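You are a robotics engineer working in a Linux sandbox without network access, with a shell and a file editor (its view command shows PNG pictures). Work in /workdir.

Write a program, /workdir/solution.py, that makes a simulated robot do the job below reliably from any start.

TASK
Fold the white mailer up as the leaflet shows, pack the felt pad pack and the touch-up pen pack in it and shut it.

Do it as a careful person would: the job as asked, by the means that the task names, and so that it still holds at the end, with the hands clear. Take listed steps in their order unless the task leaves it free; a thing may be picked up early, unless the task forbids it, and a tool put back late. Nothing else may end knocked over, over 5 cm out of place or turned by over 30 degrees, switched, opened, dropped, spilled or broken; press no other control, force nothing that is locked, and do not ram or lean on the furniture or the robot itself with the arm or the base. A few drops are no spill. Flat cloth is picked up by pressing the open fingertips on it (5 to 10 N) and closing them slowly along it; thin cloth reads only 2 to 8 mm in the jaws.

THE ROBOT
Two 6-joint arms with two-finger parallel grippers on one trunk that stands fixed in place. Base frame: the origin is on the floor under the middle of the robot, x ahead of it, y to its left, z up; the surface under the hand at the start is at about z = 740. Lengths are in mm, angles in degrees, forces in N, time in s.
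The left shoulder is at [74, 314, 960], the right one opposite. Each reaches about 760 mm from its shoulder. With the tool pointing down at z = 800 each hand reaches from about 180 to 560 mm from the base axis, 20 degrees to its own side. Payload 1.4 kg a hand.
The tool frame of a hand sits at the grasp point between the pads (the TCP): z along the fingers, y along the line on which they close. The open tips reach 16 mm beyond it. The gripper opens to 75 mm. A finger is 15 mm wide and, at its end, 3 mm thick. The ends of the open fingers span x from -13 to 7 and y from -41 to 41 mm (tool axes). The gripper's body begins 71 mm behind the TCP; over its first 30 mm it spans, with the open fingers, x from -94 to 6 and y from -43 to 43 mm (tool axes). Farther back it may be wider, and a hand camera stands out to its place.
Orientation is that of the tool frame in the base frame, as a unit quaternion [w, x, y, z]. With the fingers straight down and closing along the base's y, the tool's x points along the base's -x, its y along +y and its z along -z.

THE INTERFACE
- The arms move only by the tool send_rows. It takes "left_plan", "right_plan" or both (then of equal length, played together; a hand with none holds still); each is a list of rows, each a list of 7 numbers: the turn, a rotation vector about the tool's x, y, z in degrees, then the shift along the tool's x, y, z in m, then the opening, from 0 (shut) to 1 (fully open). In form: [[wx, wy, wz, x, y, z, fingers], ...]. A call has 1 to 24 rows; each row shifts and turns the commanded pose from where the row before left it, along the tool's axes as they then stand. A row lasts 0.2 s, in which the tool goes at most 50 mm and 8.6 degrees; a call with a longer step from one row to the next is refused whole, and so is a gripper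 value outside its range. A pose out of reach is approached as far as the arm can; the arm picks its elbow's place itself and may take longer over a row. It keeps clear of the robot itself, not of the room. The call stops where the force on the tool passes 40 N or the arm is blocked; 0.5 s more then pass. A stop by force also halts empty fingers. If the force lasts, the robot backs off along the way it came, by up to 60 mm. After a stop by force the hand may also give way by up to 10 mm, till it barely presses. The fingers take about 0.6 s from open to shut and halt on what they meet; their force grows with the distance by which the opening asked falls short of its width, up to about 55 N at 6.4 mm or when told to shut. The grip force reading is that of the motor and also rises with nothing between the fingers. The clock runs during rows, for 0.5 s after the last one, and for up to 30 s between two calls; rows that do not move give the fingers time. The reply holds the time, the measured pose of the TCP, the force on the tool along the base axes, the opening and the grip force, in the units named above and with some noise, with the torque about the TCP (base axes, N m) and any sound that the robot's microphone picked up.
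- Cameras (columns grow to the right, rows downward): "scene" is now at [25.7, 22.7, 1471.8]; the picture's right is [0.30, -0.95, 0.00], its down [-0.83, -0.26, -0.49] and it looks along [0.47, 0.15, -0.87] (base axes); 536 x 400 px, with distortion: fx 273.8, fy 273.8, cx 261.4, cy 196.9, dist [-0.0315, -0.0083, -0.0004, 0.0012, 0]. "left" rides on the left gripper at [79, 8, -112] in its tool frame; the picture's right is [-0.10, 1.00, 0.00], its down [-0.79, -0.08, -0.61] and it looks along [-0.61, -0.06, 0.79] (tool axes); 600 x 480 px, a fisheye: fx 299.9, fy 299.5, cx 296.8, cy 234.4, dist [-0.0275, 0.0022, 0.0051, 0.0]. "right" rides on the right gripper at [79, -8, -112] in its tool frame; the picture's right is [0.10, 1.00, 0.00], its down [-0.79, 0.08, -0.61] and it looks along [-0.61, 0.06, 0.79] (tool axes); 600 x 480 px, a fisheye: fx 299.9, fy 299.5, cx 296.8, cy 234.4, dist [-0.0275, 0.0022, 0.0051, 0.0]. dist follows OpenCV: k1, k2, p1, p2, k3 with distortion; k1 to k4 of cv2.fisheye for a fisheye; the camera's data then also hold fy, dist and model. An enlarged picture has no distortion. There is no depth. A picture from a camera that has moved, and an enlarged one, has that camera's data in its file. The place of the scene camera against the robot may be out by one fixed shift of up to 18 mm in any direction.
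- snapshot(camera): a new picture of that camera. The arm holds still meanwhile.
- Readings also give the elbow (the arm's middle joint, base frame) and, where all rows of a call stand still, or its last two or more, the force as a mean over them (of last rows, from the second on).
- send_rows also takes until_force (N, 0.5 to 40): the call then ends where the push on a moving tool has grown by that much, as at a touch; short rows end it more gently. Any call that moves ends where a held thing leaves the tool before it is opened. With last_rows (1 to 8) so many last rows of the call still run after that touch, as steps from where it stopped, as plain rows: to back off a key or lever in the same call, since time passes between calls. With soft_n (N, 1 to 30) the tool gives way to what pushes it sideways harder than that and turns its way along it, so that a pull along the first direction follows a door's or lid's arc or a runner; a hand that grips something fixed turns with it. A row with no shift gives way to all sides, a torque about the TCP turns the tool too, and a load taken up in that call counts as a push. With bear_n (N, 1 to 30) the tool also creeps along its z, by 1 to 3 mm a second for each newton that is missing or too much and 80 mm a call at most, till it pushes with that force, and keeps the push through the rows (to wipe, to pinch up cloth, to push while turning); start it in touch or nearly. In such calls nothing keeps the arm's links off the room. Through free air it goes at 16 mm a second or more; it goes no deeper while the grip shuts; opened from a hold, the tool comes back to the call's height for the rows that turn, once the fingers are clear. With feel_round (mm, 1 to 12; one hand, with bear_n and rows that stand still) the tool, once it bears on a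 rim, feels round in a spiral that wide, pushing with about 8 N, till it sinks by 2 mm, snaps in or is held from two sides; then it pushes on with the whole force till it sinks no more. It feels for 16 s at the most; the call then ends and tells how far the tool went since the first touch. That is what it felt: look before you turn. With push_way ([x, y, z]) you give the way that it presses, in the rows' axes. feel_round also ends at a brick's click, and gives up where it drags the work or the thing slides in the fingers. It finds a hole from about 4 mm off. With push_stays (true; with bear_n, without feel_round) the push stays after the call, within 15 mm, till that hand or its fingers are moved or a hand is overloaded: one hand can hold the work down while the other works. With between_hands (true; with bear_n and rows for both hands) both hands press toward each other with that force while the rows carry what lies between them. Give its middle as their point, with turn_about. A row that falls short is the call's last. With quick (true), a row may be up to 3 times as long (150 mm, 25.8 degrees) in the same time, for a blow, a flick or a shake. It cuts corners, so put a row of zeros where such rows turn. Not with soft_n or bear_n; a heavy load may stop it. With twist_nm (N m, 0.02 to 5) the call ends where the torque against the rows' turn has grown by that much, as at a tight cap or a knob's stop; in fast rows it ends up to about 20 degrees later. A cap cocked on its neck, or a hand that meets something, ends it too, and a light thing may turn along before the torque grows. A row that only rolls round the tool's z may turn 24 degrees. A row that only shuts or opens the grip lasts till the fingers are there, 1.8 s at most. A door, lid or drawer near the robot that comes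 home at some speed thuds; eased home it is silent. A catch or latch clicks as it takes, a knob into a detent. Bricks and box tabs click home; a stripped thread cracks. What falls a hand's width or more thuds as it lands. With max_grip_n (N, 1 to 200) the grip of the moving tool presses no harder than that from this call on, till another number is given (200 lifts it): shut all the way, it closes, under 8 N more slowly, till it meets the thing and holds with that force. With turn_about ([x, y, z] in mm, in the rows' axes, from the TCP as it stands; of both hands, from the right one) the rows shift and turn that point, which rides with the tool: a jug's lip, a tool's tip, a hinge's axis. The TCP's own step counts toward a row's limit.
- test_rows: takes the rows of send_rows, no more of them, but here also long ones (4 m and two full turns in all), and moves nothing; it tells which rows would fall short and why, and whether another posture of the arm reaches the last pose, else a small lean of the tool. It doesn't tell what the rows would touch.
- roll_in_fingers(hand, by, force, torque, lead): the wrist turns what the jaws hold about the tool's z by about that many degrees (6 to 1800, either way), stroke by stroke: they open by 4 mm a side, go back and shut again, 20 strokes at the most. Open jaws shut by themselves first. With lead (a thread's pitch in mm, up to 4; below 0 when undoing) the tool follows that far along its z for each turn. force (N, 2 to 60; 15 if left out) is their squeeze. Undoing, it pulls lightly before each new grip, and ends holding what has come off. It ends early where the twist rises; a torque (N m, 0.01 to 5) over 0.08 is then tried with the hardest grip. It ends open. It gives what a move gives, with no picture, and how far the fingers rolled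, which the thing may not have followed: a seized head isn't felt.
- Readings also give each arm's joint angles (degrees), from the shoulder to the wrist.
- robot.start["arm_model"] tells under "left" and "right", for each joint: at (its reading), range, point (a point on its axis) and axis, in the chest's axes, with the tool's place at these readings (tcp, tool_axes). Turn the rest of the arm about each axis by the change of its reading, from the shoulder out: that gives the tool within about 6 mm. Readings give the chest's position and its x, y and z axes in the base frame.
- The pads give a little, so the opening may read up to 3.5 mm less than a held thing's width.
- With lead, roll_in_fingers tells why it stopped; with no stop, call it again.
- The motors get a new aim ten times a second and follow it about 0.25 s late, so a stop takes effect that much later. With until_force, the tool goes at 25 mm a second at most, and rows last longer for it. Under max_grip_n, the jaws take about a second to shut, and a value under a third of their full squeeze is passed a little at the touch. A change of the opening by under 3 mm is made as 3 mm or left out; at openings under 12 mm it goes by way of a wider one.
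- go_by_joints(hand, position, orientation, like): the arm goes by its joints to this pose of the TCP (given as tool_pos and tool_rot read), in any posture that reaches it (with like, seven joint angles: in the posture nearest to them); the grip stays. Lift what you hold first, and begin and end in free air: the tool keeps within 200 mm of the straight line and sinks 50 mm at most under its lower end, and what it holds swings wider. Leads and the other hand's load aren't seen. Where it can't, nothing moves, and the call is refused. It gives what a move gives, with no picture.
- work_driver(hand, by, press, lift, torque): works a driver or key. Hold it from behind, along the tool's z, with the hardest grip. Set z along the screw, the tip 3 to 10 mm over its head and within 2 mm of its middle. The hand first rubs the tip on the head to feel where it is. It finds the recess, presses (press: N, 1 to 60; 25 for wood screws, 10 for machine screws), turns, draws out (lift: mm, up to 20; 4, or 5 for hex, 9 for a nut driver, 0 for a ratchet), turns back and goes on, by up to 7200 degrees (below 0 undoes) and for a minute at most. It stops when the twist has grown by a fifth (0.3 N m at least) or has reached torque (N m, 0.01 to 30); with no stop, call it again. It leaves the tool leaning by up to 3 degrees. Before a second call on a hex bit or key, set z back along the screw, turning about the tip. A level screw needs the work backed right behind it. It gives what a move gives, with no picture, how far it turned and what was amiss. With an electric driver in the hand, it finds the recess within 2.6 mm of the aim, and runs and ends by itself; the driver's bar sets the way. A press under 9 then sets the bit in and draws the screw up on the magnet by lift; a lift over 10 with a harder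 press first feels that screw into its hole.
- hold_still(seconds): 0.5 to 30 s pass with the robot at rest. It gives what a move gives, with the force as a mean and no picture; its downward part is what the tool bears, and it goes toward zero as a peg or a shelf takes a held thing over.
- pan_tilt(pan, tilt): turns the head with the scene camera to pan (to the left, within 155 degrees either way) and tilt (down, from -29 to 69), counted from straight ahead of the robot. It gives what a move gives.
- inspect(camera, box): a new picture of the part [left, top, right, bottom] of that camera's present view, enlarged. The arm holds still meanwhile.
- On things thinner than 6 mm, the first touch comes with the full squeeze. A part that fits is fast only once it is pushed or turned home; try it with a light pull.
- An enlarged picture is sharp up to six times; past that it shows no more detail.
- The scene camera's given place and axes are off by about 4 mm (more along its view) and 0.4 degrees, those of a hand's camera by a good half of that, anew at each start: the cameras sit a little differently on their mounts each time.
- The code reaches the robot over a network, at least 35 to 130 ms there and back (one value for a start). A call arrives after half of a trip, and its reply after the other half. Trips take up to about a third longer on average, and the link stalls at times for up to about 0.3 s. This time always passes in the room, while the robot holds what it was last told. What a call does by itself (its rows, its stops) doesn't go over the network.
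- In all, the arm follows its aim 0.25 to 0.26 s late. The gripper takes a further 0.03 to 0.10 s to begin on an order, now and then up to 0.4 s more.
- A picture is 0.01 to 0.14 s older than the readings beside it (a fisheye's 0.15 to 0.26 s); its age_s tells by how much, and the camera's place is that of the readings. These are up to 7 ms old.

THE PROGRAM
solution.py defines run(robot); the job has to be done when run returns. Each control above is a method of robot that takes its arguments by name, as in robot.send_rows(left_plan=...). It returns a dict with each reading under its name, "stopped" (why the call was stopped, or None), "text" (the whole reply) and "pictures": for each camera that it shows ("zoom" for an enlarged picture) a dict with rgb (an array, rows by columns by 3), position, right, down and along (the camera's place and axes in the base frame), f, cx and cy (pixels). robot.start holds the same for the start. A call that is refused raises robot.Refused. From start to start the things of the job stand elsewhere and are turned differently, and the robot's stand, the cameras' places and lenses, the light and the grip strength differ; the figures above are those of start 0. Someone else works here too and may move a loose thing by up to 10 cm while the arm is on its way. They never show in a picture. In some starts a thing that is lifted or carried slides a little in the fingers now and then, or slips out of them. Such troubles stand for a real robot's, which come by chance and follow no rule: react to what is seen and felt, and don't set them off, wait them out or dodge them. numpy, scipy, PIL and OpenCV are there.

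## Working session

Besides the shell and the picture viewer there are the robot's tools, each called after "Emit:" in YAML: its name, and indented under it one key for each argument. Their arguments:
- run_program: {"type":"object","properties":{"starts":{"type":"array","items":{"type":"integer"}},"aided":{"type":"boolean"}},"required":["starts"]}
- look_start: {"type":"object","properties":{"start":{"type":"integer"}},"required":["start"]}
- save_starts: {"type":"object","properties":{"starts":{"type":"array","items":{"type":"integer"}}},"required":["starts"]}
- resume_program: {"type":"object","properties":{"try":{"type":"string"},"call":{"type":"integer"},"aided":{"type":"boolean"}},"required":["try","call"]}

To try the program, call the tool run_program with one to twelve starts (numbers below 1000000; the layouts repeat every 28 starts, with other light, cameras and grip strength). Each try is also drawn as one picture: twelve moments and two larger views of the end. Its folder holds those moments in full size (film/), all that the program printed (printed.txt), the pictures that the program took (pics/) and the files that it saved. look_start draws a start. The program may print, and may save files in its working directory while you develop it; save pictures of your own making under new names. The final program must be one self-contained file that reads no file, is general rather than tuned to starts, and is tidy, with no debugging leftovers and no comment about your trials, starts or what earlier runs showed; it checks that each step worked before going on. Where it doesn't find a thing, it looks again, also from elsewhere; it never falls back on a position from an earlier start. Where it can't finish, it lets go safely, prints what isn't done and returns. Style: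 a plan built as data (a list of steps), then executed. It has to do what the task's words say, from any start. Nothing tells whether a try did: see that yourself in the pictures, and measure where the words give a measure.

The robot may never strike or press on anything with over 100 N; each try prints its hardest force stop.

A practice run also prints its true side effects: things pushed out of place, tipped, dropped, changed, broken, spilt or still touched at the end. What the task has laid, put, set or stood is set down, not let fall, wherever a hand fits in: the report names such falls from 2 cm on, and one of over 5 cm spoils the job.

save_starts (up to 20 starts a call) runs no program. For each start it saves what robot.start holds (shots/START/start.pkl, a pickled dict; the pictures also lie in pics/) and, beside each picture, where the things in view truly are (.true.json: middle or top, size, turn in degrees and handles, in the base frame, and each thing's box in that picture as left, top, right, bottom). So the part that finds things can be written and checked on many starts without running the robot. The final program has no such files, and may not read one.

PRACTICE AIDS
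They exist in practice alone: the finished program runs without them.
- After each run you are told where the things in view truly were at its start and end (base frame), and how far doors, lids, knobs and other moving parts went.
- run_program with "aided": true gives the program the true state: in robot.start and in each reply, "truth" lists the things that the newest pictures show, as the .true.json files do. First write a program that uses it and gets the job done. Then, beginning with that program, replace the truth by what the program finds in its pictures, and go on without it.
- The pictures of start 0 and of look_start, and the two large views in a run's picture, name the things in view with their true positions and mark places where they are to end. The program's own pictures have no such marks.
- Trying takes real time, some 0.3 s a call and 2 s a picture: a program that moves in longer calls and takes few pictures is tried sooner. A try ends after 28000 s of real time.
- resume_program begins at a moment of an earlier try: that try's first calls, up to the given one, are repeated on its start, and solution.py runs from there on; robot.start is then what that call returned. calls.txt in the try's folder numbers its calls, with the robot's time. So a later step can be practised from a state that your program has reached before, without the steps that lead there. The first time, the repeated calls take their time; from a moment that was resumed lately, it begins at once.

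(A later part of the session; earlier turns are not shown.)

```bash
cd /workdir/dev; cat geo.py arm.py
```

```text
import itertools
import numpy as np
import cv2
from scipy.ndimage import map_coordinates
from scipy.optimize import least_squares
from scipy.spatial.transform import Rotation

HANDS = ('left', 'right')
DOWN = np.diag([-1., 1., -1.])


# ---------------------------------------------------------------- geometry
def rot(axis, deg):
    axis = np.asarray(axis, float)
    return turn(axis / np.linalg.norm(axis) * deg)


def turn(vec):
    """Rotation matrix of a rotation vector in degrees."""
    return cv2.Rodrigues(np.radians(np.asarray(vec, float)))[0]


def turn_of(R):
    return np.degrees(Rotation.from_matrix(R).as_rotvec())


def pose(p=(0, 0, 0), R=None):
    T = np.eye(4)
    T[:3, 3] = p
    if R is not None:
        T[:3, :3] = R
    return T


def inv(T):
    return pose(-T[:3, :3].T @ T[:3, 3], T[:3, :3].T)


def at(T, P):
    return np.asarray(P, float) @ T[:3, :3].T + T[:3, 3]


def hinge(point, axis, deg):
    R = rot(axis, deg)
    return pose(point - R @ point, R)


def unit(v):
    v = np.asarray(v, float)
    return v / (np.linalg.norm(v, axis=-1, keepdims=True) + 1e-12)


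def wrap(deg):
    return (deg + 180) % 360 - 180


def gap(A, B):
    """Shift (mm) and turn (degrees), in base axes, that lead from pose A to pose B."""
    return B[:3, 3] - A[:3, 3], turn_of(B[:3, :3] @ A[:3, :3].T)


def blend(A, B, t):
    d, w = gap(A, B)
    return pose(A[:3, 3] + d * t, turn(w * t) @ A[:3, :3])


def nudge(T, v):
    """Pose T shifted by v[:3] and turned about its own origin by v[3:], in base axes."""
    return pose(T[:3, 3] + v[:3], turn(v[3:]) @ T[:3, :3])


def tool(azimuth, dip, roll=0):
    """Fingers pointing along an azimuth, dipped below level; at roll 0 the camera is underneath."""
    return rot([0, 0, 1], azimuth) @ rot([0, 1, 0], dip - 90) @ DOWN @ rot([0, 0, 1], roll)


# ---------------------------------------------------------------- the mailer
# Its frame lies in the middle of the floor panel: x toward the lid, y to the left, z up.
CARD = 3.0


def mailer_panels():
    """name: (parent, point on the crease, crease axis, outline of the flat panel)"""
    def both(half):
        return half + [(x, -y) for x, y in half[::-1]]
    ear = [(54.5, 89.5), (54.5, 133), (58, 136.6), (91.5, 136.6), (106, 111.5), (107.2, 89.5)]
    wing = [(112, 81), (113.3, 90), (116.5, 98), (122.8, 107), (135, 118), (153.5, 130.3), (184.5, 130.3),
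            (202, 81)]
    inner = [(48.7, 158), (46, 212.9), (9.5, 212.9), (8, 215.7)]
    panels = {
        'floor': (None, (0, 0), (0, 1), both([(-51.5, 93), (51.5, 93)])),
        'front': ('floor', (-51.5, 0), (0, 1), both([(-98.4, 0), (-99.9, 5.5), (-103.9, 9.5), (-109.4, 11),
                                                     (-109.4, 90.1), (-51.5, 90.1)])[:-1]),
        'back': ('floor', (51.5, 0), (0, -1), both([(51.5, 90.1), (109.5, 90.1)])),
        'lid': ('back', (109.5, 0), (0, -1), both([(109.5, 82.4), (208.4, 82.4)])),
        'tuck': ('lid', (208.4, 0), (0, -1), both([(208.4, 77.1), (238, 77.1), (246, 75.5), (253.5, 71),
                                                   (258.2, 63.5), (259.8, 55)])),
    }
    for side, s in (('left ', 1), ('right ', -1)):
        for name, parent, y, outline in (
                ('front ear', 'front', 89.5, [(-x, y) for x, y in ear]),
                ('back ear', 'back', 89.5, ear),
                ('wing', 'lid', 81, wing),
                ('outer', 'floor', 93, [(-53, 93), (-53, 151), (53, 151), (53, 93)]),
                ('top', side + 'outer', 151, [(-49, 151), (-48.7, 158), (48.7, 158), (49, 151)]),
                ('inner', side + 'top', 158, inner + [(-x, y) for x, y in inner[::-1]])):
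            panels[side + name] = (parent, (0, s * y), (s, 0), [(u, s * v) for u, v in outline])
    out = {}
    for name, (parent, point, axis, outline) in panels.items():
        outline = np.array(outline, float)
        if cv2.contourArea(outline.astype('f4'), True) < 0:
            outline = outline[::-1]
        out[name] = (parent, np.array([*point, 0.]), np.array([*axis, 0.]), outline)
    return out


PANELS = mailer_panels()
CREASES = [name for name in PANELS if name != 'floor']


def panel_poses(T, folds):
    """Pose of each panel's flat coordinates, for the floor's pose T and the folds in degrees."""
    poses = {'floor': T}
    for name in CREASES:
        parent, point, axis, _ = PANELS[name]
        poses[name] = poses[parent] @ hinge(point, axis, folds.get(name, 0))
    return poses


def edge_samples(step=4.0):
    """Points along the cut edges: (panel, place in the flat blank, outward normal)."""
    samples = []
    loops = [(name, p[3]) for name, p in PANELS.items()]
    loops += [('floor', np.array([(-10.8, y - 2.2), (-10.8, y + 2.2), (10.8, y + 2.2), (10.8, y - 2.2)]))
              for y in (-86.2, 86.2)]
    for k, (name, loop) in enumerate(loops):
        for a, b in zip(loop, np.roll(loop, -1, 0)):
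            length = np.linalg.norm(b - a)
            if length < 4:
                continue
            normal = np.array([b[1] - a[1], a[0] - b[0]]) / length
            n = max(1, round(length / step))
            for t in (np.arange(n) + .5) / n:
                p = a + (b - a) * t
                joined = k < len(PANELS) and any(
                    cv2.pointPolygonTest(other[3].astype('f4'), tuple(p + normal * .7), False) >= 0
                    for other in PANELS.values())
                if not joined:
                    samples.append((list(PANELS).index(name), (*p, 0), (*normal, 0)))
    return [np.array(column) for column in zip(*samples)]


EDGE_PANEL, EDGE_POINT, EDGE_NORMAL = edge_samples()


# ---------------------------------------------------------------- cameras
def camera_pose(pic):
    return pose(pic['position'], Rotation.from_matrix(np.c_[pic['right'], pic['down'], pic['along']]).as_matrix())


def project(pic, C, P):
    """Pixels of base points P in a picture whose camera stands at pose C."""
    x, y, z = np.moveaxis(at(inv(C), P), -1, 0)
    if pic.get('model') == 'fisheye':
        r = np.hypot(x, y) + 1e-9
        t = np.arctan2(r, z)
        k = pic['dist']
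        g = t * (1 + k[0] * t ** 2 + k[1] * t ** 4 + k[2] * t ** 6 + k[3] * t ** 8) / r
        x, y = x * g, y * g
    else:
        z = np.maximum(z, 1)
        x, y = x / z, y / z
        if 'dist' in pic:
            k1, k2, p1, p2, k3 = pic['dist']
            r2 = np.minimum(x * x + y * y, 2.5)
            g = 1 + k1 * r2 + k2 * r2 ** 2 + k3 * r2 ** 3
            x, y = x * g + 2 * p1 * x * y + p2 * (r2 + 2 * x * x), y * g + p1 * (r2 + 2 * y * y) + 2 * p2 * x * y
    return np.stack([x * pic['f'] + pic['cx'], y * pic.get('fy', pic['f']) + pic['cy']], -1)


def rays(pic, C, uv):
    """Unit directions, in base axes, of the pixels uv."""
    uv = np.asarray(uv, float).reshape(-1, 1, 2)
    K = np.array([[pic['f'], 0, pic['cx']], [0, pic.get('fy', pic['f']), pic['cy']], [0, 0, 1]])
    undo = cv2.fisheye.undistortPoints if pic.get('model') == 'fisheye' else cv2.undistortPoints
    xy = undo(uv, K, np.array(pic.get('dist', [0.] * 5), float))[:, 0]
    return unit(np.c_[xy, np.ones(len(xy))]) @ C[:3, :3].T


def on_level(pic, C, uv, z):
    d = rays(pic, C, uv)
    return C[:3, 3] + d * ((z - C[2, 3]) / d[:, 2:])


def sample(image, uv):
    return map_coordinates(image, [uv[..., 1], uv[..., 0]], order=1, mode='nearest')


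# ---------------------------------------------------------------- the arms
JOINTS = [0, 1, 3, 4, 5, 6]
TIP = 16.0
OPENING = 75.0


class Trouble(Exception):
    """A step did not work."""


class Arm:
    """One arm: its joints, what was last commanded, and how its true pose differs from its readings."""
    # Joint offsets, sag per N m, and the shift of the arm's foot: expected values and spreads.
    USUAL = np.array([0, 0, 0, 0, 0, 0, .08, .5, 1, 0, 0, 0])
    SPREAD = np.array([1.5, 2.5, 3, 4, 3, 3, .1, .3, .7, 9, 9, 7])
    STIFFNESS = np.array([4, 6, 3.7, .3, .28, .15])  # N m per degree

    def __init__(self, name, start):
        model = start['arm_model'][name]
        self.name, self.side = name, 1 if name == 'left' else -1
        self.chest = pose(start['chest position'])
        self.zero, self.range, self.points, self.axes = (
            np.array(model[key], float)[JOINTS] for key in ('at', 'range', 'point', 'axis'))
        self.axes = unit(self.axes)
        self.home = pose(model['tcp'], Rotation.from_matrix(np.array(model['tool_axes']).T).as_matrix())
        self.errors = self.USUAL.copy()
        self.sightings = []
        self.read(start)
        self.local_q, self.local = self.q, np.zeros(6)
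        self.mount = inv(self.reading) @ camera_pose(start['pictures'][name])
        self.grip = self.width
        self.let_be()

    def let_be(self):
        self.command, self.command_q, self.goal_q, self.push = self.reading, self.q, self.q, np.zeros(3)

    def read(self, reply):
        w, *xyz = reply[self.name + '_tool_rot']
        self.reading = pose(reply[self.name + '_tool_pos'], Rotation.from_quat([*xyz, w]).as_matrix())
        self.q = np.array(reply[self.name + '_joint angles'], float)[JOINTS]
        self.width = reply[self.name + '_gripper_width']
        self.force = np.array(reply[self.name + '_force'])

    def chain(self, q):
        """Tool pose, and each joint's axis and point, at the joint angles q."""
        T, axes, points = self.chest, [], []
        for angle, point, axis in zip(q - self.zero, self.points, self.axes):
            axes.append(T[:3, :3] @ axis)
            points.append(at(T, point))
            T = T @ hinge(point, axis, angle)
        return T @ self.home, np.array(axes), np.array(points)

    def true_chain(self, q, errors=None):
        near = np.exp(-np.sum(((q - self.local_q) / [25, 25, 40, 40, 40, 70]) ** 2)) if errors is None else 0
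        errors = self.errors if errors is None else errors
        T, axes, points = self.chain(q)
        centres = np.r_[(points[1:4] + points[2:5]) / 2, points[5:], [at(T, [-44, 0, -85])]]
        weights = np.array([11.8, 8.8, 4.4, 3.9, 6.9])
        q = q + errors[:6]
        for j in (1, 2, 3):
            lever = weights[j - 1:] @ (centres[j - 1:] - points[j]) / 1000
            q[j] += errors[5 + j] * (lever[0] * axes[j, 1] - lever[1] * axes[j, 0])
        T, axes, points = self.chain(q)
        return nudge(pose(errors[9:]) @ T, self.local * near), axes, points + errors[9:]

    def truly(self, q, reading, errors=None):
        return self.true_chain(q, errors)[0] @ inv(self.chain(q)[0]) @ reading

    @property
    def now(self):
        return self.truly(self.q, self.reading)

    @property
    def goal(self):
        return self.true_chain(self.goal_q)[0]

    def give(self, q, push):
        """How far the soft joints must be commanded beyond q for the fingertips to exert this force."""
        T, axes, points = self.chain(q)
        return np.cross(axes, at(T, [0, 0, TIP]) - points) @ push / 1000 / self.STIFFNESS

    def solve(self, T, q, chain=None):
        """Joint readings near q that put the tool truly at T, and how far (mm) they miss it."""
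        q = q.copy()
        for _ in range(25):
            here, axes, points = (chain or self.true_chain)(q)
            d, w = gap(here, T)
            miss = np.r_[d, w * 2]
            if np.linalg.norm(miss) < .03:
                break
            J = np.r_[np.radians(np.cross(axes, here[:3, 3] - points)).T, axes.T * 2]
            step = np.linalg.solve(J.T @ J + .02 * np.eye(6), J.T @ miss)
            q = np.clip(q + step * min(1, 20 / np.abs(step).max()), self.range[:, 0] + 1, self.range[:, 1] - 1)
        return q, np.linalg.norm(miss)

    def learn(self, camera, weight=1.0):
        """Take in where the hand's camera truly stood at the present readings."""
        self.sightings.append((self.q, self.reading, camera @ inv(self.mount), weight))

        def misfit(x):
            rows = [(x - self.USUAL) / self.SPREAD]
            for q, reading, seen, w in self.sightings:
                d, t = gap(self.truly(q, reading, x), seen)
                rows.append(np.r_[d / .9, t / .3] * w)
            return np.concatenate(rows)
        self.errors = least_squares(misfit, self.errors, x_scale=self.SPREAD, loss='soft_l1', f_scale=2,
                                    max_nfev=6).x
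        self.local_q = self.q
        self.local = .8 * np.concatenate(gap(self.truly(self.q, self.reading, self.errors), self.sightings[-1][2]))


class Rig:
    """Both arms, moved along waypoints given as true poses."""

    def __init__(self, robot):
        self.robot = robot
        self.arms = {name: Arm(name, robot.start) for name in HANDS}
        self.left, self.right = self.arms['left'], self.arms['right']
        self.reply = robot.start

    def call(self, control, **arguments):
        self.reply = getattr(self.robot, control)(**arguments)
        if 'left_tool_pos' in self.reply:
            for arm in self.arms.values():
                arm.read(self.reply)
        return self.reply

    def note(self, *_):
        pass

    def move(self, paths, speed=20.0, spin=6.0, rest=0, **options):
        """paths: for each moving arm a list of waypoints. A waypoint is a pose, an opening in mm, a force in N
        (as a list) that the fingertips are to exert, a tuple of these, or None."""
        track = {arm: [(arm.goal, arm.grip, arm.push)] for arm in paths}
        for k in range(max(map(len, paths.values()))):
            ends, n = {}, 1
            for arm, path in paths.items():
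                T, grip, push = before = track[arm][-1]
                item = path[k] if k < len(path) else None
                for part in item if isinstance(item, tuple) else (item,):
                    if isinstance(part, np.ndarray):
                        T = part
                    elif isinstance(part, list):
                        push = np.array(part, float)
                    elif isinstance(part, (int, float)):
                        grip = part
                ends[arm] = T, grip, push
                d, w = gap(before[0], T)
                n = max(n, np.linalg.norm(d) / speed, np.linalg.norm(w) / spin, abs(grip - before[1]) / 25,
                        np.linalg.norm(push - before[2]) / 5)
            n = int(np.ceil(n - 1e-3))
            self.note(paths, k, n)
            for arm in paths:
                (A, a, f), (B, b, g) = track[arm][-1], ends[arm]
                track[arm] += [(blend(A, B, t), a + (b - a) * t, f + (g - f) * t) for t in np.arange(1, n + 1) / n]
        plans = {}
        for arm, steps in track.items():
            q, plans[arm] = arm.goal_q, []
            for T, grip, push in steps[1:] + steps[-1:] * rest:
                q, miss = arm.solve(T, q)
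                if miss > 4:
                    raise Trouble(f'the {arm.name} arm does not reach {T[:3, 3].round()} (joints {q.round()})')
                plans[arm].append((q, grip, push))
        return self.play(plans, **options)

    def play(self, plans, **options):
        """Send lists of (joint readings, opening, force), one row each. Tells why it stopped, if it did."""
        for first in range(0, max(map(len, plans.values())), 24):
            rows = {}
            for arm, plan in plans.items():
                rows[arm.name + '_plan'] = []
                for arm.goal_q, arm.grip, arm.push in plan[first:first + 24]:
                    arm.command_q = arm.goal_q + arm.give(arm.goal_q, arm.push)
                    T = arm.chain(arm.command_q)[0]
                    step, arm.command = inv(arm.command) @ T, T
                    row = [*turn_of(step[:3, :3]), *step[:3, 3] / 1000, np.clip(arm.grip / OPENING, 0, 1)]
                    rows[arm.name + '_plan'].append([float(v) for v in row])
            reply = self.call('send_rows', **rows, **options)
            stopped = reply['stopped'] or next((reply[key] for key in reply if 'out of reach' in key), None)
            if stopped:
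                print('stopped:', stopped)
                for arm in plans:
                    arm.let_be()
                return stopped
        return None
```

```bash
cd /workdir/dev; cat ops.py aided.py mk.py
```

```text
# ---------------------------------------------------------------- the work
X, Y, Z = np.eye(3)
MIRROR = np.diag([1., -1, 1, 1])
END = (0, 0, TIP)


def swung(panel, deg, point):
    """Where a point of the flat blank gets to when this panel's crease is folded."""
    return at(hinge(*PANELS[panel][1:3], deg), point)


def along(t, keys, *values):
    return [np.interp(t, keys, v) for v in values]


class Job:
    """Poses and forces are written for the left hand, in the mailer's frame; the right hand mirrors them."""

    def __init__(self, robot):
        self.rig = Rig(robot)
        self.left, self.right = self.rig.left, self.rig.right
        self.box, self.folds = None, dict.fromkeys(CREASES, 0.)

    def other(self, arm):
        return self.left if arm is self.right else self.right

    def way(self, arm, point, R, spot=END, push=(0, 0, 0), grip=None, **expect):
        """The waypoint at which this spot of the hand lies at this point."""
        M = MIRROR if arm.side < 0 else np.eye(4)
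        T = self.box @ M @ pose(point - R @ spot, R) @ M
        return T, grip, list((self.box @ M)[:3, :3] @ push), {k.replace('_', ' ').replace('my', arm.name): v for k, v in expect.items()}

    def go(self, arm, *waypoints, **options):
        stopped = self.rig.move({arm: list(waypoints)}, **options)
        if stopped:
            raise Trouble(stopped)

    def press(self, arm, x, y, R, force, z=0.):
        """Hold the card down with the shut fingers."""
        spot = lowest(R, 0)
        self.go(arm, self.way(arm, [x, y, z + 35], R, spot, grip=0))
        self.go(arm, self.way(arm, [x, y, z + 1.5], R, spot), self.way(arm, [x, y, z + 1.5], R, spot, (0, 0, -force)), speed=8, rest=1)

    def unpress(self, arm, by=(0, 0, 40)):
        self.go(arm, [0, 0, 0], pose(self.box[:3, :3] @ (np.array(by) * [1, arm.side, 1])) @ arm.goal, speed=12)

    def stand_by(self, arm, **options):
        self.go(arm, self.way(arm, [-60, 230, 130], tool(-60, 55)), **{'speed': 35, 'spin': 8, **options})

    def crack_back(self, L):
        R = self.other(L)
        lean = rot(Y, -4) @ tool(-90, 62)
        spot = lowest(lean, OPENING)
        self.go(L, self.way(L, [-120, 45, 70], lean, spot, grip=OPENING), self.way(L, [-119, 45, 9], lean, spot), rest=2)
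        self.sight(L)
        self.press(R, 95, -10, tool(-88, 46), 24)
        self.go(L, self.way(L, [-113, 45, -1.4], lean, spot), [0, 0, -7], speed=4, rest=1)
        self.go(L, self.way(L, [-109, 45, -1.4], lean, spot, (12, 0, -7)), speed=1, rest=1)

        def edge(a, radius, force, lean=lean, **expect):
            tilt = hinge(np.array([51.5, 0, 0]), Y, a)
            return self.way(L, at(tilt, [51.5 - radius, 45, -1.4]), lean, lowest(lean, OPENING), tilt[:3, :3] @ [force, 0, min(1, a / 10)],
                            tilt=expect.get('tilt', a))
        self.go(L, *[edge(a, 160.5, 8.5) for a in (0, 2, 5, 10, 16, 22, 27)], speed=7)
        self.log('V')
        self.go(L, *[edge(a, 160.5, 6) for a in (20, 12)], edge(9, 172, 0, tilt=5), speed=7)
        self.log('off')

        def ramp(a, radius, opening=56, **expect):
            lean = rot(Y, -30) @ tool(-90, 62)
            return self.way(L, at(hinge(np.array([51.5, 0, 0]), Y, a), [51.5 - radius, 55, -1.5]), lean, (6, -opening / 2, TIP), grip=opening, **expect)
        self.go(L, ramp(7, 176), ramp(2, 170), ramp(2.2, 154, tilt=6), speed=6)
        self.log('in')
        self.go(L, *[ramp(a, *along(a, [5, 30, 58], [151, 148, 139], [56, 44, 16]), tilt=a + (60 - a) / 10) for a in (*range(5, 54, 8), 58)], speed=8, rest=2)
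        self.log('V', True)

    def pinch_way(self, arm, a, tilt=0., push=(0, 0, 0), **expect):
        """The front wall in the jaws, at a degrees to the table, with the floor tilted about the back crease."""
        crease = at(hinge(np.array([51.5, 0, 0]), Y, tilt), [-51.5, 55, 0])
        return self.way(arm, crease + rot(Y, a) @ [-36, 0, 0], rot(Y, a - 90) @ tool(-90, 62), (6, 0, TIP), push, 0, tilt=tilt, front=a - tilt, **expect)

    def front_way(self, arm, a, r=46, force=0., lean=None, opening=40, **expect):
        lean = np.interp(a, [60, 105], [25, 5]) if lean is None else lean
        return self.way(arm, swung('front', a, [-51.5 - r, 55, -1.5]), rot(Y, -lean) @ tool(-90, 62),
                        (6, -opening / 2, TIP), rot(Y, a) @ [0, 0, force], opening, **expect)

    def fold_front(self, L):
        R = self.other(L)
        self.go(L, self.pinch_way(L, 59, 59), speed=4, rest=4)
        self.log('pinch')
        self.unpress(R, (0, 20, 30))
        self.go(R, self.way(R, [70, 110, 110], tool(-85, 48)))
        self.go(L, *[self.pinch_way(L, 60, tilt, (0, 0, -2), back=25) for tilt in range(50, -1, -10)], speed=9, rest=1)
        self.log('down', True)
        self.go(L, *[self.pinch_way(L, a, 0, (0, 0, -3)) for a in (70, 80, 90, 100, 106)], speed=6, rest=1)
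        self.log('up')
        self.look()
        self.press(R, 22, 52, tool(-88, 46), 24)
        self.go(L, self.front_way(L, 104, 40, 2, lean=-10, opening=20), self.front_way(L, 106, 46, 3), speed=5)
        self.log('open')
        self.go(L, *[self.front_way(L, a, force=3.5, front=a) for a in range(112, 137, 8)], speed=5, rest=2)
        self.log('front')
        self.go(L, self.front_way(L, 144, force=5), self.front_way(L, 152, force=7), speed=5, rest=3)
        self.log('front', True)
        self.rig.call('hold_still', seconds=30)
        self.log('front')
        self.go(L, *[self.front_way(L, a, front=max(a, 85)) for a in range(140, 59, -10)], self.front_way(L, 60, 85), speed=8)
        self.look()

    def back_way(self, a, y, force=0., r=122, **expect):
        az, dip, below = along(a, [10, 90, 165], [-65, -84, -75], [24, 24, 35], [9 + (122 - y) * .8, 8, 8])
        return self.way(self.left, swung('back', a, [51.5 + r, y, -below]), tool(az, dip, -90), END, rot(Y, -a) @ [0, 0, force], 0, **expect)

    def fold_back(self):
        L, R = self.left, self.right
        self.go(R, self.way(R, [-80, 100, 95], tool(-80, 50)), self.way(R, [-5, 70, 80], tool(-82, 48), grip=0))
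        self.press(R, -5, 48, tool(-82, 48), 18)
        self.unpress(L, (0, 20, 60))
        low = tool(-65, 26, -90)
        self.go(L, self.way(L, [40, 170, 110], tool(-75, 45, -30)), self.way(L, [130, 170, 70], low, grip=0), self.way(L, [160, 150, 14], low), self.way(L, [168, 98, 12], low))
        self.log('under')
        self.go(L, *[self.back_way(a, 98, force=1, back=a) for a in range(25, 86, 10)], speed=12, rest=1)
        self.log('back', True)
        self.go(L, *[self.back_way(a, 98, back=max(a, 38)) for a in range(70, 29, -10)], self.back_way(30, 68), speed=14)
        self.unpress(R, (0, 0, 25))
        self.press(R, -5, 142, tool(-80, 38, -55), 22)
        self.log('again')
        self.go(L, *[self.back_way(a, 68, force=1, back=min(a, 151)) for a in range(40, 91, 10)], speed=12)
        self.log('back', True)
        self.go(L, *[self.back_way(a, 68, 1.5, np.interp(a, [100, 140], [122, 48]), back=min(a, 151)) for a in (*range(100, 151, 10), 158)], speed=10, rest=2)
        self.log('back', True)
        self.go(L, self.back_way(158, 68, 6, 48), rest=2)
        self.log('back')
        self.rig.call('hold_still', seconds=30)
        self.log('back')
        self.go(L, *[self.back_way(a, 68, 0, np.interp(a, [100, 140], [100, 55]), back=max(a, 82)) for a in range(140, 69, -10)], self.back_way(64, 170, r=100), speed=12, rest=2)
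        self.look()

    def ear_way(self, arm, end, a, r=37., z=16., force=0., **expect):
        """end: -1 for the front ear, 1 for the back ear"""
        point = np.array([end * 51.5, 89.5, z]) + rot(Z, end * a) @ [end * 7, r, 0]
        R = tool(np.interp(a, [0, 160], [-66, -70]), 35, 36) if end > 0 else tool(np.interp(a, [0, 160], [-65, -95]), 48)
        ear = {'my_back_ear' if end > 0 else 'my_front_ear': expect.pop('ear', max(a, 0))}
        return self.way(arm, point, R, END, rot(Z, end * a) @ [-end * force, 0, 0], 0, **ear, **expect)

    def fold_ears(self, arm):
        holder = self.other(arm)
        if arm is self.right:
            self.unpress(arm)
            self.press(holder, 0, 125, tool(-70, 50), 14)
        for end in (1, -1):
            self.go(arm, self.way(arm, [end * 85, 185, 75], tool(-75, 45, 20), grip=0), self.ear_way(arm, end, -35, 70, ear=-12), self.ear_way(arm, end, -35, ear=-12))
            self.go(arm, *[self.ear_way(arm, end, a, force=1) for a in range(-20, 161, 20)], speed=8, rest=3)
            self.log('ear', True)
            self.go(arm, *[self.ear_way(arm, end, a, ear=max(a, 85)) for a in range(140, 59, -20)], self.ear_way(arm, end, 60, 70, 60, ear=85), speed=10, rest=1)
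            self.log('off')
        self.look()


def lowest(R, opening):
    """The corner of the fingertips that is lowest in this orientation."""
    corners = np.array([[x, y, TIP] for x in (-6, 6) for y in (-opening / 2, opening / 2)])
    height = corners @ R[2]
    return corners[height < height.min() + .01].mean(0)


PLAN = [('crack_back', 'right'), ('fold_front', 'right'), ('fold_back',), ('fold_ears', 'left'), ('fold_ears', 'right')]


def _log(self,tag,pic=False):
    if pic: zoom(self.rig,at(self.box,[10,0,45]),80)
    o=' '.join(f"{a.name[0]}{at(inv(self.box)@a.now,END).round(1)}F{a.force.round()}" for a in self.rig.arms.values() if at(a.now,END)[2]<920)
    print(f"  {self.rig.calls} {tag}: {fine(self.rig.reply)} | {o}")
def _look(self):
    for P,h in(([10,70,45],55),([10,-70,45],55),([10,0,45],80)):
        zoom(self.rig,at(self.box,P),h)
        self.folds.update({k:t['now'] for k,t in truth(self.rig.reply).items() if 'now' in t})
    self.box=true_box(self.rig.reply,self.box)
    print('  look',self.box[:2,3],' '.join(f"{''.join(w[0] for w in k.split()) if ' ' in k else k}={v:.0f}" for k,v in self.folds.items() if abs(v)>1.5))
def _sight(self,a):
    settle(self.rig); sight(self.rig,a,self.box,quiet=True)
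Job.log,Job.look,Job.sight=_log,_look,_sight
def _tipshot(self,a,y=None):
    pic=dict(self.rig.hand_pics[a.name]); u,v=project(pic,a.mount,np.array([0,y if y is not None else -a.side*a.width/2,12.]))
    self.rig.call('inspect',camera=a.name,box=[int(u-40),int(v-36),int(u+40),int(v+28)])
Job.tipshot=_tipshot
_call=Rig.call
def _counted(self,c,**k):
    self.calls+=1; return _call(self,c,**k)
Rig.call=_counted; Rig.calls=0
def dump(job):
    return {'arms':{n:a.__dict__ for n,a in job.rig.arms.items()},'job':{k:v for k,v in job.__dict__.items() if k not in('rig','left','right')},
            'scene':{k:v for k,v in job.rig.scene.items() if k!='rgb'},'calls':job.rig.calls}
def restore(robot,st):
    job=Job.__new__(Job); rig=job.rig=Rig.__new__(Rig); rig.robot=robot; rig.reply=robot.start; rig.arms={}
    for n,d in st['arms'].items(): rig.arms[n]=Arm.__new__(Arm); rig.arms[n].__dict__.update(d)
    job.left=rig.left=rig.arms['left']; job.right=rig.right=rig.arms['right']; job.__dict__.update(st['job']); rig.scene=st['scene']; rig.calls=st['calls']
    return job
def run(robot):
    if STATE:
        job=restore(robot,pickle.loads(zlib.decompress(base64.b64decode(STATE))))
    else:
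        job=Job(robot); job.box=true_box(robot.start); calibrate(job.rig,job.box)
        job.rig.move({a:[job.way(a,[-60,230,130],tool(-60,55))] for a in job.rig.arms.values()},speed=35,spin=8)
    job.rig.hand_pics={n:dict(f=300.,cx=298.,cy=238.,model='fisheye',dist=[-.0275,.002,.005,0]) for n in HANDS}
    for k,(name,*args) in list(enumerate(PLAN))[FIRST:LAST]:
        pickle.dump(dump(job),open(f'state{k}.pkl','wb')); print(f'== {k} {name} {args} call {job.rig.calls}')
        try: getattr(job,name)(*[job.rig.arms.get(a,a) for a in args])
        except Trouble as e: print('TROUBLE',e); job.log('end',True); return
    pickle.dump(dump(job),open(f'state{k+1}.pkl','wb')); print('== end call',job.rig.calls)
"""mk.py [run number] [first step] [last step]: build the aided practice program"""
import sys,glob,base64,zlib,pickle
a=sys.argv[1:]; run=a[0] if a else '-'; first=int(a[1]) if len(a)>1 else 0; last=int(a[2]) if len(a)>2 else 99
st=''
if run!='-':
    f=glob.glob(f'/workdir/runs/{int(run):03d}_*/state{first}.pkl')[0]; raw=open(f,'rb').read(); st=base64.b64encode(zlib.compress(raw)).decode(); print(f.split('/')[-2],'call',pickle.loads(raw)['calls'])
s=''.join(open(f'/workdir/dev/{n}.py').read() for n in('geo','arm','flat','dbg','ops','aided'))+f'STATE={st!r}; FIRST={first}; LAST={last}\n'
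open('/workdir/solution.py','w').write(s); compile(s,'s','exec')
```

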